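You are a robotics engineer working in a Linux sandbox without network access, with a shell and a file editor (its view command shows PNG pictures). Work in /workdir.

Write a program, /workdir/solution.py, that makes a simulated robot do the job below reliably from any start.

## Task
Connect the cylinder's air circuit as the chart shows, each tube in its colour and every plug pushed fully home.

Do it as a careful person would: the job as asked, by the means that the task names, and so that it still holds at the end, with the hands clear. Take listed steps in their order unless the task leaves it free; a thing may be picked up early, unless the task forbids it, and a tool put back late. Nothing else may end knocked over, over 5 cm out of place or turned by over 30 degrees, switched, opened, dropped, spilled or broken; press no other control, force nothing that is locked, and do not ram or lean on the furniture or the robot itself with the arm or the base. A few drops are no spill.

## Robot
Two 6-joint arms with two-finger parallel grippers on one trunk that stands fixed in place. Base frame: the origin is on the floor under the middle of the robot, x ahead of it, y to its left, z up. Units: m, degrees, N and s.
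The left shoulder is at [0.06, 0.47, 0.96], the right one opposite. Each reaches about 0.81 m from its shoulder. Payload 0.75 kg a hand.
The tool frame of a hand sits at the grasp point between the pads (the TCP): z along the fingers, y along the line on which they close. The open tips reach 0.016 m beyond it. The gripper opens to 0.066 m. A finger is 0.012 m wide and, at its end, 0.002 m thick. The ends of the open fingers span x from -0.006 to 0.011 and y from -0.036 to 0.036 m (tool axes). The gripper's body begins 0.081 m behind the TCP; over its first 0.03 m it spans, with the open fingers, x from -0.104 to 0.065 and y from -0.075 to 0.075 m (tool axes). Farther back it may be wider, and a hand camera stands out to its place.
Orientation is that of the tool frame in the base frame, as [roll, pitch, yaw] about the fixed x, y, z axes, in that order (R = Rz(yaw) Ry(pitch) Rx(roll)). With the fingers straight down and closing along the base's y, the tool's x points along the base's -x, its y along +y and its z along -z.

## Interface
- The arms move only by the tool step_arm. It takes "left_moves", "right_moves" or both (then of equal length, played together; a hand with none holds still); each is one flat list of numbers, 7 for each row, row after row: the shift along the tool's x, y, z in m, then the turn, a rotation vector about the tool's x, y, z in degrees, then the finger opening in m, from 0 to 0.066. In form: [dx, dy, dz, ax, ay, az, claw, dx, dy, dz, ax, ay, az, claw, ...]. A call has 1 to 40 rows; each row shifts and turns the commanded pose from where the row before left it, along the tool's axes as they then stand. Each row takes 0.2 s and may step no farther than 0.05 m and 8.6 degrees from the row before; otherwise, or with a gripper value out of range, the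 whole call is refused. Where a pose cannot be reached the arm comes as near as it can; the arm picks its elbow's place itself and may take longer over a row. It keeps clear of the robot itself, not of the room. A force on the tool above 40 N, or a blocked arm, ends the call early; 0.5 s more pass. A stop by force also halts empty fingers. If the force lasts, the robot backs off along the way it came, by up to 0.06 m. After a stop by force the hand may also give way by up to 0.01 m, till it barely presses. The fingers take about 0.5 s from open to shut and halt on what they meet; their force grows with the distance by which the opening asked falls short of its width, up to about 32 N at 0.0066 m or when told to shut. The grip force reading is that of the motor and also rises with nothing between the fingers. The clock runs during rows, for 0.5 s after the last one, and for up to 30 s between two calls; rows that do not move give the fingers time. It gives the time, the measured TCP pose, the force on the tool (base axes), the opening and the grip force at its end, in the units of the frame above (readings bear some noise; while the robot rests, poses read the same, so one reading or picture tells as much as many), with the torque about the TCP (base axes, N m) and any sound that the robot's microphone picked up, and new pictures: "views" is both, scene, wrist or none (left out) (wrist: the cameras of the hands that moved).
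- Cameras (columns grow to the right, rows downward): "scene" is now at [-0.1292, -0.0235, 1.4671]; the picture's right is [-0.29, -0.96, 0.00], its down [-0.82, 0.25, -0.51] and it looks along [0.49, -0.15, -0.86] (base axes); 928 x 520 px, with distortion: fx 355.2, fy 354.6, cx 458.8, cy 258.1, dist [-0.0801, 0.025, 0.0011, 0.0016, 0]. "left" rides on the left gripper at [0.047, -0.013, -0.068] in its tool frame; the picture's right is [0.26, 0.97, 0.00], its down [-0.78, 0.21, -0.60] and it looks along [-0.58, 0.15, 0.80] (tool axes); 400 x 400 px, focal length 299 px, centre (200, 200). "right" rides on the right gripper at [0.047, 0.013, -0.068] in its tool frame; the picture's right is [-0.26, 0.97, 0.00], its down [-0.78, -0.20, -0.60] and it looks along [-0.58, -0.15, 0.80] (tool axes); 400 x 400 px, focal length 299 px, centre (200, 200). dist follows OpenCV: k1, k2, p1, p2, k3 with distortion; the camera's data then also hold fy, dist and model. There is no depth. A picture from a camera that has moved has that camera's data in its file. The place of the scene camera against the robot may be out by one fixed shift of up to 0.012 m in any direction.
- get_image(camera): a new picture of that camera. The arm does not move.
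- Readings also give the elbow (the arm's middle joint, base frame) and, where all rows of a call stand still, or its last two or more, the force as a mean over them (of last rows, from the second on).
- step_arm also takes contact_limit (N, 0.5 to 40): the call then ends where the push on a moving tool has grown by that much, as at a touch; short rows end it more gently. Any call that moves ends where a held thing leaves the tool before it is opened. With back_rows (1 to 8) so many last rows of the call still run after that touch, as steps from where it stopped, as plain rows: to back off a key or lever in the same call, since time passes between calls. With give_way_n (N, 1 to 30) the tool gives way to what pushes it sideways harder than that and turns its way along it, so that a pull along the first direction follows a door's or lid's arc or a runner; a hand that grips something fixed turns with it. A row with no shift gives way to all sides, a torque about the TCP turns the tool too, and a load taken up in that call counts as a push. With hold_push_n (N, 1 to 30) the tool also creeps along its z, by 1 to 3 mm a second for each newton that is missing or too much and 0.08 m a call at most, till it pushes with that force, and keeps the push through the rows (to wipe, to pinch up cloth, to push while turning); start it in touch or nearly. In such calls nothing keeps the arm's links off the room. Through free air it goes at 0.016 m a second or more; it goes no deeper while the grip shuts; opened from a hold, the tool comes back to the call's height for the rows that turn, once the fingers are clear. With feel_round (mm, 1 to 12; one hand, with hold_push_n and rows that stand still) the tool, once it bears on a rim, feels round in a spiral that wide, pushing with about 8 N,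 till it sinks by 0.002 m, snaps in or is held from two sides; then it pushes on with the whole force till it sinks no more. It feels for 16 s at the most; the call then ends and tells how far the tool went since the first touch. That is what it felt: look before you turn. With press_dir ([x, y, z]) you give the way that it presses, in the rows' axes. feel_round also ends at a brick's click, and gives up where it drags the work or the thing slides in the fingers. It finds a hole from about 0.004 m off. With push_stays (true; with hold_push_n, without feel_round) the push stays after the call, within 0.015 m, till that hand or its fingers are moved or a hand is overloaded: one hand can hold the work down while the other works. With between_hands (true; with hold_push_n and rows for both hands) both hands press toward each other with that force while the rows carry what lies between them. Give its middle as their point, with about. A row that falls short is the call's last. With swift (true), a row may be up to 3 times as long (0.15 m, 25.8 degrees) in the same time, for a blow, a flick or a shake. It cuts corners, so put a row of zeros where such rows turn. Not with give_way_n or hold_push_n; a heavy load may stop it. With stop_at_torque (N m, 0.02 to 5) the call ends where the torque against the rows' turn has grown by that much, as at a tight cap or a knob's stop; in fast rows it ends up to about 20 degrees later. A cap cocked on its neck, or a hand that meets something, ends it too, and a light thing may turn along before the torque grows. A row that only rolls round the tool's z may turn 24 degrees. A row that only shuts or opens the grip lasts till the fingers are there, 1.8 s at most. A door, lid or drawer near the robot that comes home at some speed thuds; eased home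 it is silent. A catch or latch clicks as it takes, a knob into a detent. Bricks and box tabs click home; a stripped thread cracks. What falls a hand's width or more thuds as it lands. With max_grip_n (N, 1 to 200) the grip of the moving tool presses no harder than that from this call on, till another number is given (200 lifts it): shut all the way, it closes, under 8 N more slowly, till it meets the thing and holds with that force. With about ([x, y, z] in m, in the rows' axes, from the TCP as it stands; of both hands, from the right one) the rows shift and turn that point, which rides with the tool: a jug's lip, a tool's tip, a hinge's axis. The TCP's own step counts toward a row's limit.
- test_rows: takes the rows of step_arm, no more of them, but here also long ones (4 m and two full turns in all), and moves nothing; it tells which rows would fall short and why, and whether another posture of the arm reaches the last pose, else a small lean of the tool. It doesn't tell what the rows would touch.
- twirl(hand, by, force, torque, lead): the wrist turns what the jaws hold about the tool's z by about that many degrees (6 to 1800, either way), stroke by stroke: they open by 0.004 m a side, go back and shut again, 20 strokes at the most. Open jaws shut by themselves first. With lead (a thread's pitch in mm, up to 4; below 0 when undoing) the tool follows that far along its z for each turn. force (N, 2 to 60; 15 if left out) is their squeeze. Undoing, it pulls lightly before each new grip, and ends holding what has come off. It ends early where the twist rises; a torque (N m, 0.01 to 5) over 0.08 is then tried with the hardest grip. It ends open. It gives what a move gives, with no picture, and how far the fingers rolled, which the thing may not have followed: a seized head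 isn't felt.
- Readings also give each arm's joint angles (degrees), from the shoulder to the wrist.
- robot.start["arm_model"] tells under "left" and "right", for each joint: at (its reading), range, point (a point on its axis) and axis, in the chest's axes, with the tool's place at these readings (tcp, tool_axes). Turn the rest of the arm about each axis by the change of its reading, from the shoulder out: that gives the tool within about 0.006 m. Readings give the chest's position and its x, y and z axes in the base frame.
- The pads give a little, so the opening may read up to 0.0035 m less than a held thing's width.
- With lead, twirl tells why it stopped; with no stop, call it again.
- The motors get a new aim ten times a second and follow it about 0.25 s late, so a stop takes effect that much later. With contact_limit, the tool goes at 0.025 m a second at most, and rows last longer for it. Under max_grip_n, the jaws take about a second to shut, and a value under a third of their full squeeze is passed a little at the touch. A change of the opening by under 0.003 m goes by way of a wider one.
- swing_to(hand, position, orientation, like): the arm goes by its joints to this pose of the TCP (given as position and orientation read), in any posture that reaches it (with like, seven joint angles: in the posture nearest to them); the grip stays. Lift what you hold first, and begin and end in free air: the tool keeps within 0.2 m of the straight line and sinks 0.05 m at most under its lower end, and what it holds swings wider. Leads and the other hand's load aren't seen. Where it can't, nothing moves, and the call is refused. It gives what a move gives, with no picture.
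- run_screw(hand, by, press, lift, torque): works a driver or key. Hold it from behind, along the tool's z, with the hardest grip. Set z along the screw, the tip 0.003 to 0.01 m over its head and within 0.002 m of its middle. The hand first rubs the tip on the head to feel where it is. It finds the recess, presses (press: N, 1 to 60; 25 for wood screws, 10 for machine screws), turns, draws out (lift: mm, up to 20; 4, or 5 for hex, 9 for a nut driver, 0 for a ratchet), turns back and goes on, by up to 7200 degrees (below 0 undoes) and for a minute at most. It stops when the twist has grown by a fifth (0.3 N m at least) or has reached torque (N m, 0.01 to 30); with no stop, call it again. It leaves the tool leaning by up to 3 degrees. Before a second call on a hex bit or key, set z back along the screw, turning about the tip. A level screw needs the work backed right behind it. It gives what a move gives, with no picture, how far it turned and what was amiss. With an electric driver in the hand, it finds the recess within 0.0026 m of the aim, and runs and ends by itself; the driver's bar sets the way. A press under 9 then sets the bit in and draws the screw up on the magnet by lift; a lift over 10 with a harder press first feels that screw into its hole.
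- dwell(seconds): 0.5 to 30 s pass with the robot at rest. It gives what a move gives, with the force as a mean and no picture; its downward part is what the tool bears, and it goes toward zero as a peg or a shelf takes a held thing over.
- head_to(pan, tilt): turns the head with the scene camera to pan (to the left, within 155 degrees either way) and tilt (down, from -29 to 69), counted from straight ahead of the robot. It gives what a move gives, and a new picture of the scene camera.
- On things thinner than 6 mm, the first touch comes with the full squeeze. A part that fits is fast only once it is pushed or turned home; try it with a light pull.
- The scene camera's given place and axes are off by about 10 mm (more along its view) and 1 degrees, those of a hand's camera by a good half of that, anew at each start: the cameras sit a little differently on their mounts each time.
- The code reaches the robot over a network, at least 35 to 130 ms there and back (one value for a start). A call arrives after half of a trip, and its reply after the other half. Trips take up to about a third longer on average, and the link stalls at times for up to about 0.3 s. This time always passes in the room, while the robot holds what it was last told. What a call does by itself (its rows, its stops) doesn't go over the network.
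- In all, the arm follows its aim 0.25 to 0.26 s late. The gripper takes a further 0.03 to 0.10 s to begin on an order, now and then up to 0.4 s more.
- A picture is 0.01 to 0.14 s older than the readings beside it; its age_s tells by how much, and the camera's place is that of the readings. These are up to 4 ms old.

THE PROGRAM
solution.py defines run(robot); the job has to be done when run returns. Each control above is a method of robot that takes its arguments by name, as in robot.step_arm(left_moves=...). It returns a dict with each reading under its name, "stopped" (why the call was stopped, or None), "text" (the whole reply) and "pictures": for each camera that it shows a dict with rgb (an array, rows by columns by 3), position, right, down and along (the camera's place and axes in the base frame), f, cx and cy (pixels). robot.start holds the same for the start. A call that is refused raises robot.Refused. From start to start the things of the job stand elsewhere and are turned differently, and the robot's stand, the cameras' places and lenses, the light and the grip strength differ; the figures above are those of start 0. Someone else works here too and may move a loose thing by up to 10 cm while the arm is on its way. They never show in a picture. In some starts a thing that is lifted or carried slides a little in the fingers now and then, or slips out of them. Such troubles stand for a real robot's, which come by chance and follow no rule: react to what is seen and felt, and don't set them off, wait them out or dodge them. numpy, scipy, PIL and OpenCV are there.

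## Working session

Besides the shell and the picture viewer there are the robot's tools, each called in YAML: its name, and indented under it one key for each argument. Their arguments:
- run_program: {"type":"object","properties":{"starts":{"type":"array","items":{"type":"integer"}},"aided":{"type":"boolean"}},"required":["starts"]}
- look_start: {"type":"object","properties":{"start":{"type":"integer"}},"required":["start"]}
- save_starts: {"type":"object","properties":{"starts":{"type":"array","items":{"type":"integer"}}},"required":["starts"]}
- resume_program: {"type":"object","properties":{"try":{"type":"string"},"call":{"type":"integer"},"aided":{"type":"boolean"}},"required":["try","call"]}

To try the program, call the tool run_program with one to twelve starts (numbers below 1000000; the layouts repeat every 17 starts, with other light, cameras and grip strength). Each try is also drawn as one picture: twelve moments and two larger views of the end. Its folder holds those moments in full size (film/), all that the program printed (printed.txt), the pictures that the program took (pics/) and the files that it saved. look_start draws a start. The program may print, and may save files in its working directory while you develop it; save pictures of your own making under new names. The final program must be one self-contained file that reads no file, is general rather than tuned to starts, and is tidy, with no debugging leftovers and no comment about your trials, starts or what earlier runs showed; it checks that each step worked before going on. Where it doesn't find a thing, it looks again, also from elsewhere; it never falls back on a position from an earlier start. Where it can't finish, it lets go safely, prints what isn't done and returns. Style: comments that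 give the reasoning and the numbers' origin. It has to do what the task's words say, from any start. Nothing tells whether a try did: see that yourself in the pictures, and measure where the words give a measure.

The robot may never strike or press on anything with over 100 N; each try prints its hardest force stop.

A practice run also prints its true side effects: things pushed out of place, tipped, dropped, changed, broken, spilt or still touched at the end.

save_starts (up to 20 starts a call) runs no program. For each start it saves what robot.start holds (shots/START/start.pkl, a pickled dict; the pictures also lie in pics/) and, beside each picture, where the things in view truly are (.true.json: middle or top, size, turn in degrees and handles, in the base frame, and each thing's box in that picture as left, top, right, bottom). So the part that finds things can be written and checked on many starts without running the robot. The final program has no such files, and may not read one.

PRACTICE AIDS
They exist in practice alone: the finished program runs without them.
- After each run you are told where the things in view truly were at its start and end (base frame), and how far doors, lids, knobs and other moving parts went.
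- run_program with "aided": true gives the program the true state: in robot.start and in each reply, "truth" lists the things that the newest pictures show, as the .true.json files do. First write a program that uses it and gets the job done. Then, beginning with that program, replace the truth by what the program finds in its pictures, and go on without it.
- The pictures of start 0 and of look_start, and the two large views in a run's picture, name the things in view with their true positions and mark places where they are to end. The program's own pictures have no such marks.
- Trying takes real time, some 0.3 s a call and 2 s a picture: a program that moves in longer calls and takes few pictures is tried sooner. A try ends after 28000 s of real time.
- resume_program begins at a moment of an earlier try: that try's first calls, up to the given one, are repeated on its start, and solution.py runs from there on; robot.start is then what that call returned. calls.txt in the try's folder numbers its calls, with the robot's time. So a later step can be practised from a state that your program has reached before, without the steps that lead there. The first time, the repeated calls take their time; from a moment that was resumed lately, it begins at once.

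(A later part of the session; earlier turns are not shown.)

run_program:
  starts: [0,7]

```text
start 0: the program crashed; ended at 769 s after 497 calls; force stops 1, the hardest at 40 N; side effects: none; picture: runs/017_start0/film.png
truly, at the start (base frame, m): blue air tube middle [0.377, 0.332, 0.743]; blue tube plug middle [0.369, 0.221, 0.746], turned 9.0 degrees; blue tube plug middle [0.421, 0.229, 0.746], turned 9.0 degrees; blue air tube middle [0.67, -0.38, 0.743]; blue tube plug middle [0.611, -0.284, 0.746], turned 18.0 degrees; blue tube plug middle [0.66, -0.268, 0.746], turned 18.0 degrees; yellow air tube middle [0.446, -0.365, 0.743]; yellow tube plug middle [0.44, -0.253, 0.746], turned -10.0 degrees; yellow tube plug middle [0.491, -0.263, 0.746], turned -10.0 degrees; red air tube middle [0.687, 0.343, 0.743]; red tube plug middle [0.65, 0.238, 0.746], turned -6.0 degrees; red tube plug middle [0.701, 0.232, 0.746], turned -6.0 degrees; red air tube middle [0.535, 0.359, 0.743]; red tube plug middle [0.503, 0.252, 0.746], turned -4.0 degrees; red tube plug middle [0.555, 0.249, 0.746], turned -4.0 degrees; hand wheel middle [0.46, 0.885, 0.747], turned -90.0 degrees
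truly, at the end (base frame, m): blue air tube middle [0.443, 0.211, 0.794]; blue tube plug middle [0.446, 0.09, 0.799], turned 164.0 degrees; blue tube plug middle [0.355, 0.355, 0.747], turned 49.0 degrees; blue air tube middle [0.665, -0.383, 0.743]; blue tube plug middle [0.607, -0.286, 0.747], turned 21.0 degrees; blue tube plug middle [0.624, -0.287, 0.747], turned 38.0 degrees; yellow air tube middle [0.442, -0.033, 0.766]; yellow tube plug middle [0.264, -0.095, 0.725], turned 101.0 degrees; yellow tube plug middle [0.562, 0.051, 0.78], turned 111.0 degrees; red air tube middle [0.687, 0.343, 0.743]; red tube plug middle [0.65, 0.238, 0.746], turned -6.0 degrees; red tube plug middle [0.701, 0.232, 0.746], turned -6.0 degrees; red air tube middle [0.606, -0.188, 0.791]; red tube plug middle [0.621, -0.124, 0.802], turned -125.0 degrees; red tube plug middle [0.507, -0.162, 0.8], turned -177.0 degrees
Not done: red tube between C M4
Not done: red tube between R M2
Not done: yellow tube between M14 P2
Traceback (most recent call last):
  File "solution.py", line 1165, in run
    try: MAIN(ROBOT)
         ~~~~^^^^^^^
  File "solution.py", line 1103, in run
    if not job.connect(colour, ports):
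           ~~~~~~~~~~~^^^^^^^^^^^^^^^
  File "solution.py", line 1090, in connect
    self.second_end(colour, *sorted(ports, key=free.count))
    ~~~~~~~~~~~~~~~^^^^^^^^^^^^^^^^^^^^^^^^^^^^^^^^^^^^^^^^
  File "solution.py", line 1080, in second_end
    return hand.pick(bench, colour, plugs[0], grasp, ways) and self.plug_in(hand, colour, second, 0.9)
           ~~~~~~~~~^^^^^^^^^^^^^^^^^^^^^^^^^^^^^^^^^^^^^^
  File "solution.py", line 839, in pick
    seen = self.travel(place + UP * 0.02, axes) and self.see_lying(bench, colour, seen, 0.015)
                                                    ~~~~~~~~~~~~~~^^^^^^^^^^^^^^^^^^^^^^^^^^^^
  File "solution.py", line 813, in see_lying
    found = [plug for match, plug in find_plugs(view, colour, bench, hidden) if match > 0.7]
                                     ~~~~~~~~~~^^^^^^^^^^^^^^^^^^^^^^^^^^^^^
  File "solution.py", line 622, in find_plugs
    cv2.circle(share, np.round(view.project(point) * 8).astype(int), int(8 * 0.009 / view.pixel_size(point)), 0, -1, shift=3)
    ~~~~~~~~~~^^^^^^^^^^^^^^^^^^^^^^^^^^^^^^^^^^^^^^^^^^^^^^^^^^^^^^^^^^^^^^^^^^^^^^^^^^^^^^^^^^^^^^^^^^^^^^^^^^^^^^^^^^^^^^^
cv2.error: OpenCV(4.12.0) /io/opencv/modules/imgproc/src/drawing.cpp:1912: error: (-215:Assertion failed) radius >= 0 && thickness <= MAX_THICKNESS && 0 <= shift && shift <= XY_SHIFT in function 'circle'

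start 7: the program crashed; ended at 575 s after 288 calls; force stops 1, the hardest at 40 N; side effects: pn red tube3 is still touched; picture: runs/017_start7/film.png
truly, at the start (base frame, m): blue air tube middle [0.328, 0.333, 0.744]; blue tube plug middle [0.272, 0.236, 0.746], turned -13.0 degrees; blue tube plug middle [0.322, 0.222, 0.746], turned -18.0 degrees; blue air tube middle [0.464, -0.399, 0.743]; blue tube plug middle [0.494, -0.291, 0.746], turned -29.0 degrees; blue tube plug middle [0.539, -0.316, 0.746], turned -29.0 degrees; yellow air tube middle [0.352, -0.393, 0.743]; yellow tube plug middle [0.339, -0.282, 0.746], turned -7.0 degrees; yellow tube plug middle [0.391, -0.288, 0.746], turned -7.0 degrees; red air tube middle [0.569, 0.32, 0.743]; red tube plug middle [0.502, 0.23, 0.746], turned -24.0 degrees; red tube plug middle [0.55, 0.21, 0.746], turned -24.0 degrees; red air tube middle [0.341, 0.345, 0.745]; red tube plug middle [0.369, 0.236, 0.747], turned 21.0 degrees; red tube plug middle [0.415, 0.261, 0.746], turned 28.0 degrees; circuit chart middle [0.727, 0.046, 0.873], turned -87.0 degrees
truly, at the end (base frame, m): blue air tube middle [0.376, 0.292, 0.743]; blue tube plug middle [0.254, 0.272, 0.747], turned -72.0 degrees; blue tube plug middle [0.318, 0.197, 0.747], turned -50.0 degrees; blue air tube middle [0.464, -0.399, 0.743]; blue tube plug middle [0.494, -0.291, 0.746], turned -29.0 degrees; blue tube plug middle [0.539, -0.316, 0.746], turned -29.0 degrees; yellow air tube middle [0.376, -0.026, 0.788]; yellow tube plug middle [0.431, 0.029, 0.801], turned 99.0 degrees; yellow tube plug middle [0.255, -0.133, 0.75], turned 36.0 degrees; red air tube middle [0.191, 0.05, 0.81]; red tube plug middle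 [0.225, -0.083, 0.748], turned 12.0 degrees; red tube plug middle [0.262, 0.145, 0.749], turned 57.0 degrees; red air tube middle [0.484, -0.055, 0.816]; red tube plug middle [0.521, -0.005, 0.799], turned -180.0 degrees; red tube plug middle [0.407, -0.116, 0.799], turned 148.0 degrees
Not done: red tube between R M2
Not done: yellow tube between M14 P2
Traceback (most recent call last):
  File "solution.py", line 1165, in run
    try: MAIN(ROBOT)
         ~~~~^^^^^^^
  File "solution.py", line 1103, in run
    if not job.connect(colour, ports):
           ~~~~~~~~~~~^^^^^^^^^^^^^^^
  File "solution.py", line 1088, in connect
    self.first_end(colour, ports)
    ~~~~~~~~~~~~~~^^^^^^^^^^^^^^^
  File "solution.py", line 1070, in first_end
    return hand.pick(bench, colour, plug, grasp, ways) and hand.lay_tail(bench, site, bench.port(first)) and self.plug_in(hand, colour, first, 0)
           ~~~~~~~~~^^^^^^^^^^^^^^^^^^^^^^^^^^^^^^^^^^
  File "solution.py", line 839, in pick
    seen = self.travel(place + UP * 0.02, axes) and self.see_lying(bench, colour, seen, 0.015)
                                                    ~~~~~~~~~~~~~~^^^^^^^^^^^^^^^^^^^^^^^^^^^^
  File "solution.py", line 813, in see_lying
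    found = [plug for match, plug in find_plugs(view, colour, bench, hidden) if match > 0.7]
                                     ~~~~~~~~~~^^^^^^^^^^^^^^^^^^^^^^^^^^^^^
  File "solution.py", line 622, in find_plugs
    cv2.circle(share, np.round(view.project(point) * 8).astype(int), int(8 * 0.009 / view.pixel_size(point)), 0, -1, shift=3)
    ~~~~~~~~~~^^^^^^^^^^^^^^^^^^^^^^^^^^^^^^^^^^^^^^^^^^^^^^^^^^^^^^^^^^^^^^^^^^^^^^^^^^^^^^^^^^^^^^^^^^^^^^^^^^^^^^^^^^^^^^^
cv2.error: OpenCV(4.12.0) /io/opencv/modules/imgproc/src/drawing.cpp:1912: error: (-215:Assertion failed) radius >= 0 && thickness <= MAX_THICKNESS && 0 <= shift && shift <= XY_SHIFT in function 'circle'
```

```bash
cd /workdir; ls dev dev/parts; wc -l dev/parts/*; cat dev/parts/10_geometry* dev/parts/20_arm*
```

```text
dev:
ba0.py
ba1.py
base0.py
build.sh
devhooks.py
exp
lib.py
mont.py
parts
plot.py

dev/parts:
10_geometry.py
20_arm.py
30_bench.py
35_plan.py
40_vision.py
50_hand.py
60_job.py
   46 dev/parts/10_geometry.py
  193 dev/parts/20_arm.py
  109 dev/parts/30_bench.py
   75 dev/parts/35_plan.py
  304 dev/parts/40_vision.py
  234 dev/parts/50_hand.py
  144 dev/parts/60_job.py
 1105 total
from collections import namedtuple

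import cv2
import numpy as np
from scipy.optimize import least_squares
from scipy.spatial.transform import Rotation

UP = np.array([0.0, 0.0, 1.0])


def unit(v):
    return v / np.linalg.norm(v, axis=-1, keepdims=True)


def rot_y(degrees):
    c, s = np.cos(np.radians(degrees)), np.sin(np.radians(degrees))
    return np.array([[c, 0, s], [0, 1, 0], [-s, 0, c]])


def rot_z(degrees):
    c, s = np.cos(np.radians(degrees)), np.sin(np.radians(degrees))
    return np.array([[c, -s, 0], [s, c, 0], [0, 0, 1]])


def rot_about(vector):
    """Rotation matrix of a rotation vector in radians."""
    return cv2.Rodrigues(np.asarray(vector, float))[0]


def bearing(v):
    return np.degrees(np.arctan2(v[1], v[0]))


def heading(degrees):
    return rot_z(degrees)[:, 0]


def angle_between(a, b):
    return np.degrees(np.arccos(np.clip(unit(a) @ unit(b), -1, 1)))


def leaning(azimuth, lean):
    """Tool axes with the fingers leaning from straight down toward an azimuth, camera underneath."""
    return rot_z(azimuth) @ rot_y(180 - lean)


# Link lengths and joint ranges from robot.start["arm_model"]; its third joint is fixed and left out.
UPPER_ARM, ELBOW_CRANK, FOREARM, HAND = 0.3059, 11.31, 0.300, 0.1997
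SHOULDER = {"left": np.array([0.06, 0.47, 0.96]), "right": np.array([0.06, -0.47, 0.96])}
MIRROR = {"left": np.array([-1, 1, 1, -1, 1, -1]), "right": np.ones(6)}
JOINT_LOW = np.array([-170, -98, 24, -168, -100, -170])
JOINT_HIGH = np.array([170, 67, 168, 168, 121, 170])
# How far the joints yield to a load, N m per radian: measured as torque against the lag of the readings.
STIFFNESS = np.array([290, 230, 200, 40, 140, 40.0])


def forward(hand, joints):
    """TCP, tool axes, elbow and wrist at these joint angles."""
    q = joints * MIRROR[hand]
    axes = rot_z(q[0])
    elbow = SHOULDER[hand] + (axes @ rot_y(q[1] + ELBOW_CRANK))[:, 2] * UPPER_ARM
    axes = axes @ rot_y(q[1] + q[2])
    wrist = elbow + axes[:, 2] * FOREARM
    axes = axes @ rot_z(q[3]) @ rot_y(q[4]) @ rot_z(q[5])
    return wrist + axes[:, 2] * HAND, axes, elbow, wrist


def inverse(hand, place, axes, near=None):
    """Joint angles for a pose, of the two wrist postures the one nearer to `near`; None if out of reach."""
    reach = place - axes[:, 2] * HAND - SHOULDER[hand]
    d = np.linalg.norm(reach)
    if not 0.05 < d < UPPER_ARM + FOREARM:
        return None
    bend = np.degrees(np.arccos((d * d - UPPER_ARM**2 - FOREARM**2) / (2 * UPPER_ARM * FOREARM)))
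    rise = np.degrees(np.arccos(reach[2] / d) - np.arccos((d * d + UPPER_ARM**2 - FOREARM**2) / (2 * d * UPPER_ARM)))
    m = (rot_z(bearing(reach)) @ rot_y(rise + bend)).T @ axes
    roll, pitch = bearing(m[:, 2]), np.degrees(np.arccos(np.clip(m[2, 2], -1, 1)))
    spin = bearing(((rot_z(roll) @ rot_y(pitch)).T @ m)[:, 0])
    found = []
    for wrist in ((roll, pitch, spin), (roll + 180, -pitch, spin + 180)):
        q = np.array([bearing(reach), rise - ELBOW_CRANK, bend + ELBOW_CRANK, *wrist]) * MIRROR[hand]
        q[3:] = (q[3:] + 180) % 360 - 180
        if np.all((JOINT_LOW <= q) & (q <= JOINT_HIGH)):
            found.append(q)
    near = np.zeros(6) if near is None else near
    return min(found, key=lambda q: np.abs(q - near)[3:].sum() + abs(q[3]), default=None)


def jacobian(hand, joints):
    """Shift of the TCP (rows 0-2) and turn of the tool (rows 3-5) for each radian of each joint."""
    place, axes = forward(hand, joints)[:2]
    columns = []
    for step in np.eye(6) * 0.01:
        p, a = forward(hand, joints + step)[:2]
        columns.append(np.r_[p - place, cv2.Rodrigues(a @ axes.T)[0].ravel()] / np.radians(0.01))
    return np.array(columns).T


def with_wrist_fixed(hand, joints, place):
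    """These joint angles with the first three changed so that the TCP is at `place`."""
    q = joints.copy()
    for _ in range(12):
        miss = place - forward(hand, q)[0]
        if np.linalg.norm(miss) < 1e-5:
            break
        q[:3] += np.clip(np.degrees(np.linalg.lstsq(jacobian(hand, q)[:3, :3], miss, rcond=0.02)[0]), -8, 8)
        q = np.clip(q, JOINT_LOW, JOINT_HIGH)
    return q


class Arm:
    """One arm, moved by its joints so that their friction and give can be allowed for.

    A joint only starts to turn once its aim leads it by the friction's dead band. So each aim
    is the wanted angle, plus that lead toward the side the joint is to turn to, plus a bias
    (sag and the like) that is learned from where each free move came to rest.
    """

    def __init__(self, robot, hand):
        self.robot, self.hand = robot, hand
        self.bias, self.side = np.zeros(6), np.zeros(6)
        self.wanted = np.delete(robot.start[hand + "_joint angles"], 2).astype(float)
        self.read(robot.start)
        self.opening = self.gap
        self.command, self.aim = (self.place, self.axes), self.joints

    def read(self, reply):
        h = self.hand
        self.reply = reply
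        self.place = np.array(reply[h + "_position"])
        self.axes = Rotation.from_euler("xyz", reply[h + "_orientation"], degrees=True).as_matrix()
        self.gap = reply[h + "_finger_gap"]
        self.force = np.array(reply[h + "_force"])
        q = np.delete(reply[h + "_joint angles"], 2).astype(float)
        # With the wrist nearly straight its two roll joints trade angles freely; that is no error.
        if np.abs(q - self.wanted)[[3, 5]].max() < 15:
            q[[3, 5]] = self.wanted[[3, 5]]
        # The joint readings are rounded to 0.1 degrees, 1 mm at the hand; the TCP's reading is finer.
        self.joints = with_wrist_fixed(h, q, self.place)

    def dead_band(self, joints):
        """Lead at which each joint starts to turn, in degrees; the shoulder's grows with its load."""
        lever = np.linalg.norm((forward(self.hand, joints)[3] - SHOULDER[self.hand])[:2])
        return np.array([0.1, 2.1 * lever, 0.25, 0.0, 0.15, 0.0])

    def send(self, aims, **options):
        """Plays joint aims as rows of step_arm; False if the robot stopped early.

        The robot rounds rows to 0.1 mm and 0.01 degrees. They are rounded here first, so that
        the commanded pose, from which each row starts, stays known.
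        """
        rows = []
        place, axes = self.command
        for aim in aims:
            goal, goal_axes = forward(self.hand, aim)[:2]
            turn = np.degrees(np.linalg.norm(cv2.Rodrigues(axes.T @ goal_axes)[0]))
            for left in range(int(1 + max(np.linalg.norm(goal - place) / 0.049, turn / 8.5)), 0, -1):
                shift = np.round((goal - place) @ axes / left, 4)
                turn = np.round(np.degrees(cv2.Rodrigues(axes.T @ goal_axes)[0].ravel()) / left, 2)
                rows.append([*shift, *turn, self.opening])
                place, axes = place + axes @ shift, axes @ rot_about(np.radians(turn))
        self.command, self.aim = (place, axes), aims[-1]
        for first in range(0, len(rows), 40):
            moves = {self.hand + "_moves": [float(x) for row in rows[first:first + 40] for x in row]}
            self.read(self.robot.step_arm(**moves, **options))
            if self.reply["stopped"] or "out of reach" in self.reply["text"]:
                self.rest()
                return False
        return True

    def rest(self):
        """After a move that the robot ended by itself, its command is where the hand is."""
        self.wanted = np.delete(self.reply[self.hand + "_joint angles"], 2).astype(float)
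        self.command, self.aim = (self.place, self.axes), self.joints

    def swing(self, joints):
        """Goes to these joint angles by an absolute command, which also clears what error the rows have summed up."""
        place, axes = forward(self.hand, joints + self.bias)[:2]
        orientation = Rotation.from_matrix(axes).as_euler("xyz", degrees=True)
        self.wanted = joints
        self.read(self.robot.swing_to(hand=self.hand, position=place.tolist(), orientation=orientation.tolist(),
                                      like=np.insert(joints, 2, 0).tolist()))
        self.command, self.aim = (place, axes), joints + self.bias

    def follow(self, path, push=None, **options):
        """Moves through joint angles. With `push` (N, base axes) the hand ends pressing so on what it meets."""
        aims, anchor = [], self.joints.copy()
        for q in path:
            turning = np.abs(q - anchor) > [0.03, 0.12, 0.06, 0.1, 0.1, 0.1]
            self.side[turning] = np.sign(q - anchor)[turning]
            anchor[turning] = q[turning]
            aims.append(q + self.bias + self.side * self.dead_band(q))
        if push is not None:
            aims[-1] = aims[-1] + np.degrees(jacobian(self.hand, path[-1])[:3].T @ push / STIFFNESS)
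        self.wanted = path[-1]
        done = self.send(aims, **options)
        if done and push is None:
            self.bias = np.clip(self.bias + (self.wanted - self.joints) * [1, 1, 1, 0, 0.5, 0], -3, 3)
        return done

    def path_to(self, place, goal, start=None, step=0.025):
        """Joint path on which the TCP goes straight to `place` while the wrist joints turn evenly to those of `goal`."""
        q = self.joints if start is None else start
        begin, wrist = forward(self.hand, q)[0], q[3:].copy()
        n = int(1 + max(np.linalg.norm(place - begin) / step, np.linalg.norm(goal[3:] - wrist) / 6))
        path = []
        for i in range(1, n + 1):
            q = with_wrist_fixed(self.hand, np.r_[q[:3], wrist + (goal[3:] - wrist) * i / n], begin + (place - begin) * i / n)
            path.append(q)
        return path

    def travel(self, place, axes, step=0.025, **options):
        goal = inverse(self.hand, place, axes, self.joints)
        return goal is not None and self.follow(self.path_to(place, goal, step=step), **options)

    def nearby(self, place, turn=(0, 0, 0)):
        """Joint angles for a place close by, with the tool turned a little from how it was last wanted.

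        The solution is damped and cares little for yaw, as the wrist is often nearly straight, where it cannot yaw.
        """
        q, weights = self.wanted.copy(), np.array([1, 1, 1, 0.1, 0.1, 0.02])
        axes = rot_about(turn) @ forward(self.hand, q)[1]
        for _ in range(3):
            j = jacobian(self.hand, q) * weights[:, None]
            p, a = forward(self.hand, q)[:2]
            miss = np.r_[place - p, cv2.Rodrigues(axes @ a.T)[0].ravel()] * weights
            q += np.degrees(np.linalg.solve(j.T @ j + 0.02**2 * np.eye(6), j.T @ miss))
        return with_wrist_fixed(self.hand, np.clip(q, JOINT_LOW, JOINT_HIGH), place)

    def settle(self, place, across=0.0007, height=0.0015, tries=5):
        """Small moves until the TCP reads within these distances of `place`."""
        for _ in range(tries):
            miss = place - self.place
            if np.hypot(*miss[:2]) < across and abs(miss[2]) < height:
                break
            # Reversing the shoulder for a small error of height would spoil more than it mends.
            self.follow([self.nearby(place - UP * miss[2] * (abs(miss[2]) < height))])
```

```bash
cd /workdir; cat dev/parts/30_bench* dev/parts/35_plan*
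```

```text
# The circuit on the chart: tube colour and its two ports. M is the main valve, P the push-button
# valve, A and B the distributor, C and R the cylinder's ends.
CIRCUIT = [("red", "C", "M4"), ("red", "R", "M2"), ("yellow", "M14", "P2"), ("blue", "P1", "A"), ("blue", "M1", "B")]

# The board is one fixed assembly, square to the bench. Its measures are in mm from the top of port
# M14, taken from the hand cameras' pictures: ports as (x, y), parts as (x0, x1, y0, y1, top).
TABLE, PORT_TOP = 0.740, 0.791
PORTS = {name: np.array([x, y, 0]) / 1000 for name, (x, y) in {
    "M14": (0, 0), "M1": (-26, -64), "M4": (26, -42), "M2": (26, -88), "C": (140, 69), "R": (140, -51),
    "P2": (50, 102), "P1": (50, 144), "B": (-35, 114), "A": (-35, 164)}.items()}
PARTS = {name: np.array(box) / 1000 for name, box in {
    "plate": (-100, 173, -135, 220, -35), "valve": (-56, 42, -109, 17, -13), "silencers": (-78, -56, -92, -35, -18),
    "button valve": (17, 66, 77, 205, -13), "button": (34, 66, 170, 202, 10), "distributor": (-63, -17, 88, 185, -13),
    "hose": (-92, -63, 170, 186, -15), "cylinder": (112, 150, -110, 88, -13)}.items()}

# The chart is 0.42 m wide and leans back by 30 degrees.
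CHART_HALF_WIDTH, CHART_LEAN = 0.21, 0.57

# A plug is a coloured sleeve, a hex nut and a stem. Its middle is where sleeve and nut meet.
SLEEVE, PLUG_RADIUS, TIP, STEM = 0.018, 0.0063, 0.020, 0.012
# A tube lets its free plug lie this far from the port of the other; held up, that plug hangs below and ahead of the hand.
TETHER, HANGS_BELOW, HANGS_AHEAD = 0.29, 0.31, 0.06
# The two corners of a finger's end in the tool frame, the one on the camera's side first.
FINGERTIP = np.array([[0.0072, 0, 0.016], [-0.0022, 0, 0.016]])


def hand_points(hand, opening):
    """Points on the outside of a hand, in its tool frame; the first eight are the fingertips' corners."""
    def box(xs, ys, zs):
        return [(x, y, z) for x in xs for y in ys for z in zs]

    points = []
    for share in (0, 0.15, 0.3, 0.5, 0.75, 1):
        x, y = FINGERTIP[:, 0] + np.array([0.024, -0.027]) * share, opening / 2 + 0.002 + 0.028 * share
        points += box(x, (-y, -opening / 2, opening / 2, y), [FINGERTIP[0, 2] - 0.074 * share])
    camera = -0.013 if hand == "left" else 0.013
    points += box((0.04, 0.065), camera + np.array([-0.012, 0, 0.012]), (-0.068, -0.09))
    points += box((-0.02, 0.02), np.linspace(-0.075, 0.075, 11), (-0.081, -0.108))
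    points += box((-0.12, -0.1, -0.08, -0.05), (-0.02, -0.007, 0.007, 0.02), (-0.107, -0.13, -0.15))
    points += box((-0.035, 0.035), (-0.035, 0, 0.035), (-0.13, -0.16, -0.19, -0.22))
    return np.array(points)


class Bench:
    """Where the board is, which ports are plugged, and how high things stand on the bench."""

    def __init__(self, origin, chart, chart_yaw):
        self.origin, self.chart, self.chart_axes, self.plugged = origin, chart, rot_z(chart_yaw), set()

    def port(self, name):
        return self.origin + PORTS[name]

    def fixed_colour(self, colour):
        """Points on things of this colour that might be taken for a lying plug: seated plugs, blue collars, the supply hose."""
        seated = [self.port(name) + UP * h for c, *ports in CIRCUIT for name in ports for h in (0.013, 0.021) if c == colour and name in self.plugged]
        hose = [self.origin + [x, 0.178, z] for x, z in ((-0.066, -0.022), (-0.075, -0.022), (-0.084, -0.024), (-0.087, -0.032))]
        return seated + ([self.port(name) - UP * 0.003 for name in PORTS] + hose) * (colour == "blue")

    def height(self, points, margin=0.0):
        """Top of what stands under each point or within `margin` of it."""
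        ports = [(x - 0.008, x + 0.008, y - 0.008, y + 0.008, 0.035 * (name in self.plugged)) for name, (x, y, _) in PORTS.items()]
        x0, x1, y0, y1, top = np.array([*PARTS.values(), *ports]).T
        x, y = np.moveaxis(points[..., None, :2] - self.origin[:2], -1, 0)
        margin = np.asarray(margin)[..., None]
        over = (x0 - margin < x) & (x < x1 + margin) & (y0 - margin < y) & (y < y1 + margin)
        behind, along, _ = np.moveaxis((points - self.chart) @ self.chart_axes, -1, 0)
        chart = TABLE + (behind + margin[..., 0] + 0.01) / CHART_LEAN * (np.abs(along) < CHART_HALF_WIDTH + margin[..., 0] + 0.01)
        return np.maximum(np.where(over, PORT_TOP + top, TABLE).max(-1), chart)

    def clearance(self, hand, place, axes, opening):
        """Least height of the hand over the bench, the fingertips apart. Far from them its place is less sure."""
        local = hand_points(hand, opening)[8:]
        points = place + local @ axes.T
        return (points[:, 2] - self.height(points, 0.003 + 0.08 * np.linalg.norm(local, axis=1))).min()


def within_reach(hand, place, axes, near=None):
    """Joint angles for a pose if the arm has room there for the small moves that follow, else None."""
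    q = inverse(hand, place, axes, near)
    margin = np.array([5, 3, 6, 8, 5, 8])
    return q if q is not None and np.all((JOINT_LOW + margin <= q) & (q <= JOINT_HIGH - margin)) else None


def seat(slant, flipped=False):
    """Middle and direction, in the tool frame, of a plug that is well gripped with the fingers at `slant` to it.

    The fingertips reach past the axis by nearly the plug's radius, and stay behind the nut:
    gripped by the nut, which is wider than the sleeve, a plug pivots at a light touch.
    """
    s, c = np.sin(np.radians(slant)), np.cos(np.radians(slant))
    tip, below = np.array([[s, 0, c], [-c, 0, s]]) * [-1 if flipped else 1, 1, 1]
    return tip * ((FINGERTIP @ tip).max() + 0.003) + below * ((FINGERTIP @ below).max() - 0.0057), tip


def grasp_pose(middle, tip, slant, roll=0, flipped=False):
    """TCP and tool axes to grip a plug with the fingers at `slant` to its direction, rolled about it."""
    above = rot_about(tip * np.radians(roll)) @ unit(UP - tip * tip[2])
    s, c = np.sin(np.radians(slant)), np.cos(np.radians(slant))
    z, x = c * tip - s * above, (s * tip + c * above) * (-1 if flipped else 1)
    axes = np.c_[x, np.cross(z, x), z]
    return middle - axes @ seat(slant, flipped)[0], axes


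def plugging_pose(port, azimuth, slant):
    """TCP and tool axes with a plug home in a port."""
    axes = leaning(azimuth, slant)
    return port + UP * (TIP - STEM) - axes @ seat(slant)[0], axes


Plug = namedtuple("Plug", "middle tip")
Grasp = namedtuple("Grasp", "cost hand slant swing roll flipped")

# The fingers' slant to a plug, in degrees, the best first. At the port it is also their lean from upright.
# Below 50 the gripper's motor meets the table at the grasp; above 66 the camera no longer sees the port.
PLUGGING_SLANTS = (55, 52, 58, 61, 64, 66)
GRASP_OPENING = 0.026


def approach(bench, hand, name, slant):
    """Azimuth from which this hand has room to push a plug into a port at this slant, or None."""
    port = bench.port(name)
    straight = bearing(port - SHOULDER[hand])
    for azimuth in straight + np.array([0, -6, 6, -12, 12, -18, 18]):
        place, axes = plugging_pose(port, azimuth, slant)
        if all(within_reach(hand, place + UP * h, axes) is not None for h in (0, 0.06)) and bench.clearance(hand, place, axes, GRASP_OPENING) > 0.006:
            return azimuth
    return None


def can_grasp(bench, hand, plug, slant, roll, flipped):
    place, axes = grasp_pose(*plug, slant, roll, flipped)
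    if any(within_reach(hand, place + UP * h, axes) is None for h in (0, 0.07)):
        return False
    fingertips = place + hand_points(hand, GRASP_OPENING)[:8] @ axes.T
    return (fingertips[:, 2] - bench.height(fingertips, 0.002)).min() > -0.004 and bench.clearance(hand, place, axes, GRASP_OPENING) > 0.006


def best_grasp(bench, plug, ways, rolls=(0, -8, 8)):
    """The most forgiving grasp that is in reach and clear, or None. `ways` lists (cost, hand, slant, flipped).

    `swing` is how far the hand is turned off the plug's direction; the closing pads bring the plug into line.
    """
    choices = [Grasp(cost + (swing / 12) ** 2 + abs(roll) / 5, hand, slant, swing, roll, flipped)
               for cost, hand, slant, flipped in ways for swing in (0, -10, 10, -20, 20, -28, 28) for roll in rolls]
    return next((g for g in sorted(choices)
                 if can_grasp(bench, g.hand, Plug(plug.middle, rot_z(g.swing) @ plug.tip), g.slant, g.roll, g.flipped)), None)


def plugging_ways(bench, name):
    """The ways to hold a plug in which it can go straight on into this port."""
    return [(abs(slant - 55) / 5, hand, slant, False) for hand in SHOULDER for slant in PLUGGING_SLANTS
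            if approach(bench, hand, name, slant) is not None]


# Any way to hold a plug that is only to be laid somewhere better.
CARRYING_WAYS = [(abs(slant - 90) / 15, hand, slant, flipped) for hand in SHOULDER for slant in (90, 75, 105, 60, 120)
                 for flipped in (False, True) if (slant >= 90) == flipped or slant in (90, 75, 105)]


def can_hang(hand, site):
    """Whether this hand can hold a tube so that its free end hangs over a site."""
    azimuth = bearing(site.middle - SHOULDER[hand])
    over = np.r_[(site.middle + site.tip * 0.03 - heading(azimuth) * HANGS_AHEAD)[:2], TABLE + HANGS_BELOW + 0.06]
    return all(within_reach(hand, over - UP * drop, leaning(azimuth, 55)) is not None for drop in (0, 0.07))


def is_open_table(bench, point):
    """The bench's top reaches 0.23 m in front of port M14 and some 0.5 m to either side."""
    x, y, _ = point - bench.origin
    return x > -0.2 and abs(y - 0.04) < 0.46 and bench.height(point, 0.03) <= TABLE


def tail_sites(bench, anchor, ways, distance):
    """Where, at this distance from port `anchor` and pointing away from it, a plug is well grasped in one of these ways.

    Gives (cost, plug), the best first. A site counts by its neighbours too, as a tail only lands near where it is aimed.
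    """
    plugs = [Plug(bench.port(anchor) * [1, 1, 0] + heading(a) * distance + UP * (TABLE + PLUG_RADIUS), heading(a)) for a in range(0, 360, 10)]
    grasps = [is_open_table(bench, plug.middle) and best_grasp(bench, plug, ways, (0,)) for plug in plugs]
    costs = np.array([grasp.cost if grasp else 10 for grasp in grasps])
    costs = (np.roll(costs, 1) + 2 * costs + np.roll(costs, -1)) / 4
    return [(costs[i], plugs[i]) for i in np.argsort(costs) if grasps[i]]
```

```bash
cd /workdir; cat dev/parts/40_vision*
```

```text
def lookup(image, pixels):
    """Values of an image at these pixels; zero outside it."""
    flat = np.clip(pixels, -9, 9999).astype(np.float32).reshape(-1, pixels.shape[-2], 2)
    return cv2.remap(image, flat, None, cv2.INTER_LINEAR).reshape(pixels.shape[:-1] + image.shape[2:])


class View:
    """A picture with its camera, whose place and axes can be corrected by a shift and a turn in its own frame."""

    def __init__(self, picture, shift=(0, 0, 0), turn=np.eye(3)):
        axes = np.column_stack([picture[key] for key in ("right", "down", "along")])
        self.place, self.axes = picture["position"] + axes @ shift, axes @ turn
        self.focal = np.array([picture["f"], picture.get("fy", picture["f"])])
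        self.centre = np.array([picture["cx"], picture["cy"]]) - 0.5
        self.distortion = np.array(picture.get("dist", np.zeros(5)), float)
        rgb = picture["rgb"].astype(np.float32)
        # Bench, board and wall are grey, so the nearly grey pixels give the camera's colour cast.
        high = rgb.max(2)
        grey = (high - rgb.min(2) < 0.25 * high) & (high > 70) & (high < 245)
        if grey.sum() > 500:
            rgb /= np.median(rgb[grey] / rgb[grey].mean(1, keepdims=True), 0)
        r, g, b = np.moveaxis(rgb, 2, 0)
        self.rgb, self.light, self.edge_maps = rgb, rgb.max(2), {}
        # Each tint is about zero on grey and on the other colours, and is scaled so that on its own
        # colour it equals the brightness.
        self.tint = {"red": (r - 1.3 * g + 0.3 * b) / 0.8, "yellow": (np.minimum(r, g) - b) / 0.7,
                     "blue": (b - np.maximum(r, g)) / 0.5, "teal": (g - r - np.abs(g - b)) / 0.55,
                     "green": (g - np.maximum(r, b)) / 0.45}

    def share(self, colour, blur=0.6):
        """How much of each pixel has this colour, from 0 to 1, whether in light or in shade."""
        return cv2.GaussianBlur(np.clip(self.tint[colour] / (self.light + 8), 0, 1), (0, 0), blur)

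    def edges(self, blur):
        """Crests of the colour gradient, from 0 to 1, as vectors at twice the gradient's angle, so that its sign drops out."""
        if blur not in self.edge_maps:
            # The square root evens out the grain between light and shade.
            image = cv2.GaussianBlur(np.sqrt(self.rgb + 8), (0, 0), blur)
            x, y = (cv2.Sobel(image, -1, *order) * blur / 8 for order in ((1, 0), (0, 1)))
            size = np.sqrt((x * x + y * y).sum(2)) + 1e-6
            crest = (size / (cv2.dilate(size, np.ones((3, 3))) + 0.02)) ** 2 * size / (size + 0.15)
            self.edge_maps[blur] = np.dstack([(x * x - y * y).sum(2), 2 * (x * y).sum(2)]) * (crest / size**2)[..., None]
        return self.edge_maps[blur]

    def project(self, points):
        local = (points - self.place) @ self.axes
        x, y = np.moveaxis(local[..., :2] / np.maximum(local[..., 2:], 1e-3), -1, 0)
        if self.distortion.any():
            k1, k2, p1, p2, k3 = self.distortion
            rr = x * x + y * y
            radial = 1 + rr * (k1 + rr * (k2 + rr * k3))
            x, y = x * radial + 2 * p1 * x * y + p2 * (rr + 2 * x * x), y * radial + p1 * (rr + 2 * y * y) + 2 * p2 * x * y
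        return np.stack([x, y], -1) * self.focal + self.centre

    def sample(self, image, points):
        return lookup(image, self.project(points))

    def rays(self, pixels):
        flat = cv2.undistortPoints(((pixels - self.centre) / self.focal).reshape(-1, 1, 2), np.eye(3), self.distortion)[:, 0]
        return unit(np.c_[flat, np.ones(len(flat))] @ self.axes.T)

    def pixel_size(self, point):
        return (point - self.place) @ self.axes[:, 2] / self.focal[0]


def climb(score, spread, stages, firmness, count=600):
    """Parameters near zero that give the best score, found by the cross-entropy method.

    `score` takes rows of parameters and a stage, from coarse to fine. `spread` is how far each
    parameter is expected from zero; straying by that much costs `firmness` of the score.
    """
    random = np.random.default_rng(0)
    mean, scatter = np.zeros(len(spread)), np.eye(len(spread))
    for stage in stages:
        trials = random.multivariate_normal(mean, scatter, count, method="cholesky")
        value = score(trials * spread, stage) - firmness * (trials**2).sum(1)
        best = trials[np.argsort(-value)[:count // 12]] - mean
        mean, scatter = mean + best.mean(0), 0.75 * best.T @ best / len(best) + 0.25 * scatter
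    return mean * spread


def camera_shift(view, place, axes, gap):
    """How far a hand camera sits from its given place, by the outline of the open black fingers, and how well that matches."""
    front, rear = FINGERTIP + [0, gap / 2, 0]
    outline = [front + [0.0024, 0.0062, -0.011], front + [0, 0.002, 0], front, rear, rear + [-0.0027, 0, -0.011]]
    pairs = np.array([a + np.outer([i, i + 0.1], b - a) / (count + 1)
                      for a, b, count in zip(outline, outline[1:], (6, 1, 6, 4)) for i in range(1, count + 1)])
    points = place + np.r_[pairs, pairs[:, ::-1] * [1, -1, 1]].reshape(-1, 3) @ axes.T
    light = np.sqrt(np.minimum(cv2.GaussianBlur(view.light, (0, 0), 0.6), 110) / 110)

    def score(trials, width):
        pixels = view.project(points - (trials @ view.axes.T)[:, None])
        outward = unit(pixels[:, 1::2] - pixels[:, ::2])[..., ::-1] * [-1, 1]
        return np.mean([lookup(light, pixels[:, ::2] + outward * w) - lookup(light, pixels[:, ::2] - outward * w)
                        for w in (width / 2, width)], (0, 2))

    shift = climb(score, np.array([0.005, 0.005, 0.012]), [16] * 3 + [8] * 4 + [4] * 4 + [1.5] * 8, 0.002, 2400)
    return shift, score(shift[None], 1.5)[0]


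BOARD_MARKS = {
    "blue": np.array(list(PORTS.values())) - UP * 0.003,
    "green": np.array([[0.05, 0.186, -0.001]]),
    "teal": np.array([[x, y, -0.013] for x, y in ((0.03, -0.015), (0.03, -0.065), (-0.005, -0.022), (-0.02, -0.092), (-0.042, -0.085))]),
}
# Coloured spots of the chart's drawing, in mm to the left of the middle of its foot and above it.
CHART_MARKS = {colour: np.array([(h * CHART_LEAN, y, h) for y, h in spots]) / 1000 for colour, spots in {
    "green": [(150, 123)], "teal": [(-58, 63), (-142, 60), (-113, 86)], "yellow": [(23, 127), (-9, 104)],
    "blue": [(142, 155), (183, 121), (42, 53), (-42, 43)], "red": [(27, 179), (-31, 158), (-89, 136), (-138, 144)]}.items()}


def marks_match(view, maps, marks, place):
    """Mean share of the right colour at a thing's marks, where `place` carries them from the thing's frame."""
    return np.concatenate([view.sample(maps[colour], place(spots)) for colour, spots in marks.items()], -1).mean(-1)


def find_marked(view, marks, xs, ys, height, yaws):
    """Match, place and yaw of the thing with these marks, searched for all over the ranges `xs` and `ys`."""
    grid = np.stack(np.meshgrid(np.arange(*xs, 0.004), np.arange(*ys, 0.004), [height]), -1).reshape(-1, 1, 3)
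    maps = {colour: view.share(colour, 0.005 / view.pixel_size(grid.mean((0, 1)))) for colour in marks}
    match = np.array([marks_match(view, maps, marks, lambda spots: grid + spots @ rot_z(yaw).T) for yaw in yaws])
    i, j = np.unravel_index(match.argmax(), match.shape)
    return match[i, j], grid[j, 0], yaws[i]


def fit_board(view, origin, pivot, shift, turn):
    """Place of port M14, turn about `pivot` that brings the board onto its picture, and how well it matches.

    `shift` (m) and `turn` (degrees) are the errors to be expected.
    """
    blurs = [0.012] * 3 + [0.008] * 4 + [0.005] * 6 + [0.0035] * 10
    maps = {blur: {colour: view.share(colour, blur / view.pixel_size(origin)) for colour in BOARD_MARKS} for blur in set(blurs)}

    def score(trials, blur):
        turns = Rotation.from_rotvec(trials[:, 3:]).as_matrix().transpose(0, 2, 1)
        return marks_match(view, maps[blur], BOARD_MARKS, lambda spots: pivot + (origin + trials[:, None, :3] + spots - pivot) @ turns)

    best = climb(score, np.repeat([shift, np.radians(turn)], 3), blurs, 0.001, 2400)
    return origin + best[:3], rot_about(best[3:]), score(best[None], blurs[-1])[0]


def contrast(view, image, outline, outward, width):
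    """How much more of a tint lies just inside an outline than just outside, at each of its points."""
    return view.sample(image, outline - outward * width) - view.sample(image, outline + outward * width)


def fit_port(view, port, spread):
    """Middle of a port's top, from its blue collar and the light ring round its bore, and how well they match."""
    around = np.array([heading(a) for a in range(0, 360, 15)])
    side = unit(np.cross(UP, port - view.place))
    flanks = np.array([sign * side * 0.0075 - UP * depth for sign in (-1, 1) for depth in (0.002, 0.004, 0.006)])
    outline = np.r_[around * 0.0075, around * 0.0039, flanks]
    outward = np.r_[around, -around, np.repeat([-side, side], 3, 0)]
    coarse, fine = view.share("blue", 1.2), cv2.GaussianBlur(view.tint["blue"], (0, 0), 0.6)
    # Collars are 15 mm wide and at least 42 mm apart: first the best place on a grid, then its edges.
    ray = unit(port - view.place)
    steps = np.arange(-2 * spread, 2 * spread, 0.0008)
    grid = np.stack(np.meshgrid(steps, steps, steps[::8]), -1).reshape(-1, 3)
    grid = grid[np.linalg.norm(grid, axis=1) < 2 * spread]
    places = port + grid @ np.array([side, np.cross(side, ray), ray])
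    rough = np.concatenate([contrast(view, coarse, part[:, None] + outline[::2], outward[::2], 0.0016).mean(1)
                            for part in np.array_split(places, len(places) // 20000 + 1)])
    port = places[(rough - 0.02 * (grid**2).sum(1) / spread**2).argmax()]
    level = max(np.percentile(view.sample(fine, port + around * 0.0057), 75), 30)
    port = port + climb(lambda trials, width: contrast(view, fine, port + trials[:, None] + outline, outward, width).mean(1) / level,
                        np.full(3, 0.003), [0.0012] * 5 + [0.0007] * 12, 0.0005)
    return port, contrast(view, view.share("blue"), port + outline, outward, 0.0012)[:48].mean()


def refine_board(view, origin, turn, pivot):
    """Like fit_board, but exact, from the single ports in a hand camera's view. The third value is how many ports agree."""
    layout = np.array(list(PORTS.values()))

    def places(x):
        return pivot + (x[:3] + layout - pivot) @ rot_about(x[3:]).T

    x = np.r_[origin, cv2.Rodrigues(turn)[0].ravel()]
    for spread in (0.008, 0.003):
        fits = [fit_port(view, port, spread) for port in places(x)]
        seen, weight = view.project(np.array([port for port, _ in fits])), np.array([[match > 0.2] for _, match in fits])
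        fit = least_squares(lambda x: np.r_[((view.project(places(x)) - seen) * weight).ravel(), x[3:] / 0.15], x, loss="soft_l1", x_scale=0.01)
        x = fit.x
    return x[:3], rot_about(x[3:]), (weight[:, 0] & (np.linalg.norm(view.project(places(x)) - seen, axis=1) < 2)).sum()


# A plug's look from afar, as (distance ahead of its middle in mm, distance aside, weight): colour on the
# sleeve and on the tube behind it, none beside them or on the metal ahead.
PLUG_PATTERN = np.array([(s, t, 1 / 12) for s in (-2.5, -7, -11.5, -16) for t in (-4, 0, 4)]
                        + [(s, 0, 0.5 / 3) for s in (-23, -27, -31)]
                        + [(s, t, -0.8 / 6) for s in (-3, -9, -15) for t in (-10, 10)]
                        + [(s, t, -0.6 / 5) for s, t in ((4, -4), (4, 4), (7, 0), (11, 0), (16, 0))]
                        + [(s, t, -0.4 / 4) for s in (-24, -29) for t in (-6.5, 6.5)])


def find_plugs(view, colour, bench, hidden=()):
    """Lying plugs of a colour as (match, plug), the best first. Colour near `hidden` points is left out."""
    share = view.share(colour, 0.4)
    for point in hidden:
        cv2.circle(share, np.round(view.project(point) * 8).astype(int), int(8 * 0.009 / view.pixel_size(point)), 0, -1, shift=3)
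    size = np.clip(0.004 * view.focal[0] / ((view.place[2] - TABLE) / max(-view.axes[2, 2], 0.6)), 1.2, 12)
    blurred = cv2.GaussianBlur(share, (0, 0), size)
    peaks = np.argwhere((blurred > 0.3) & (blurred == cv2.dilate(blurred, np.ones((5, 5)))))[:, ::-1]
    tips = np.array([heading(a) for a in range(0, 360, 10)])
    nudges = np.array([(x, y, 0) for x in range(-4, 5, 2) for y in range(-4, 5, 2)]) / 1000
    found = []
    for ray in view.rays(peaks.astype(float)) if len(peaks) else ():
        if ray[2] > -0.25:
            continue
        # Walk down the ray to where a sleeve would rest on what stands there.
        levels = np.arange(PORT_TOP - 0.013, TABLE - 0.001, -0.002)
        line = view.place + np.outer((levels + PLUG_RADIUS - view.place[2]) / ray[2], ray)
        sleeve = line[np.argmax(bench.height(line) >= levels - 0.001)]
        aside = unit(np.cross(tips, ray))
        pattern = (tips[:, None] * (PLUG_PATTERN[:, :1] + 9.5) + aside[:, None] * PLUG_PATTERN[:, 1:2]) / 1000
        match = view.sample(share, sleeve + nudges[:, None, None] + pattern) @ PLUG_PATTERN[:, 2]
        i, j = np.unravel_index(match.argmax(), match.shape)
        found.append((match[i, j], Plug(sleeve + nudges[i] + tips[j] * 0.0095, tips[j])))
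    distinct = []
    for match, plug in sorted(found, key=lambda pair: -pair[0]):
        if all(np.linalg.norm(plug.middle - other.middle) > 0.02 for _, other in distinct):
            distinct.append((match, plug))
    return distinct


def plug_model():
    """Points along a plug's edges, with x toward the eye and z toward the tip, and a point just beyond each.

    The first 28 go round the coloured sleeve, the next 16 lie on the stem, the rest on the hex nut.
    An edge is given by its ends as (radius, degrees round, distance ahead of the middle) and a number of points.
    """
    r, back = PLUG_RADIUS * 1000, -SLEEVE * 1000
    nut, end = (TIP - STEM) * 1000, TIP * 1000
    sleeve = [(r, 86, 0), (r, 86, back + 3), (4.5, 86, back), (2.8, 86, back)]
    sleeve += [(radius, -angle, ahead) for radius, angle, ahead in reversed(sleeve)] + [(r, 0, 0), sleeve[0]]
    edges = list(zip(sleeve, sleeve[1:], (8, 2, 1, 0, 1, 2, 8, 3, 3)))
    for side in (-1, 1):
        edges += [((2.9, 88 * side, nut + 1.5), (2.9, 88 * side, end - 0.6), 6), ((2.4, 0, end), (2.4, 45 * side, end), 2)]
    edges += [((7.5, a, ahead), (7.5, a + 60, ahead), 4) for a in (-90, -30, 30) for ahead in (0, nut)]
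    edges += [((7.5, a, 0), (7.5, a, nut), 3) for a in (-90, -30, 30, 90)]
    pairs = []
    for *ends, count in edges:
        a, b = (heading(angle) * radius + UP * ahead for radius, angle, ahead in ends)
        pairs += [a + np.outer([i, i + 0.1], b - a) / (count + 1) for i in range(1, count + 1)]
    return np.array(pairs) / 1000


PLUG_MODEL = plug_model()


def plug_edges(view, middles, tips, rolls, count=None):
    """Pixels on the edges of plugs in these poses, and the edges' normals there, outward on the sleeve."""
    aside = unit(np.cross(tips, middles - view.place))
    near = np.cross(tips, aside)
    c, s = np.cos(rolls)[:, None], np.sin(rolls)[:, None]
    model = PLUG_MODEL[:count].reshape(-1, 3)
    points = np.concatenate([model[:88] @ np.stack([near, aside, tips], 1),
                             model[88:] @ np.stack([c * near + s * aside, c * aside - s * near, tips], 1)], 1)
    pixels = view.project(middles[:, None] + points)
    return pixels[:, ::2], unit(pixels[:, 1::2] - pixels[:, ::2])[..., ::-1] * [-1, 1]


def fit_plug(view, colour, middle, tip, shift, turn):
    """Middle and direction of a plug expected within `shift` (m) and `turn` (degrees) of these, and how well it matches.

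    The sleeve's colour finds it. Its pitch toward the camera only shows in the nut's edges, so a second fit takes all edges.
    """
    aside = unit(np.cross(tip, middle - view.place))
    frame = np.array([aside, np.cross(aside, tip), tip])
    size = view.pixel_size(middle)

    def poses(trials):
        sight = np.array([aside, unit(middle - view.place), tip])
        return middle + trials[:, :3] @ sight, unit(tip + trials[:, 3:5] @ frame[:2]), trials[:, 5]

    def colour_step(trials, width, image):
        pixels, outward = plug_edges(view, *poses(trials), 28)
        outward *= max(width / size, 1.3)
        return (lookup(image, pixels - outward) - lookup(image, pixels + outward)).mean(1)

    def edge_strength(trials, blur):
        pixels, normals = plug_edges(view, *poses(trials))
        x, y = np.moveaxis(normals, -1, 0)
        return np.maximum((lookup(view.edges(blur), pixels) * np.stack([x * x - y * y, 2 * x * y], -1)).sum(-1), 0).mean(1)

    share = view.share(colour)
    spread = np.r_[np.broadcast_to(shift, 3), np.radians([turn, 3, 1])]
    best = climb(lambda trials, width: colour_step(trials, width, share), spread, [0.002] * 4 + [0.001] * 8, 0.003)
    middle, tip, _ = (x[0] for x in poses(best[None]))
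    best = climb(edge_strength, np.r_[0.0005, 0.004, 0.0005, np.radians([1.5, 7, 15])], [1.6] * 5 + [1.0] * 6 + [0.7] * 12, 0.0005, 1200)[None]
    middles, tips, _ = poses(best)
    return middles[0], tips[0], min(edge_strength(best, 0.7)[0], colour_step(best, 0.001, share)[0])


def gaps_along_tube(view, colour, start, ends):
    """For each of `ends`, the widest break in pixels on the best way to it from `start` along this colour."""
    distance = cv2.distanceTransform((view.share(colour, 0.4) < 0.17).astype(np.uint8), cv2.DIST_L2, 5)
    columns, rows = np.clip(np.round(view.project(np.array([start, *ends]))), 0, np.array(distance.shape[::-1]) - 1).astype(int).T
    gaps = np.zeros(len(ends))
    for reach in range(1, 16):
        parts = cv2.connectedComponents((distance <= reach).astype(np.uint8))[1][rows, columns]
        gaps += 2 * ((parts[1:] != parts[0]) | (parts[0] == 0))
    return gaps
```

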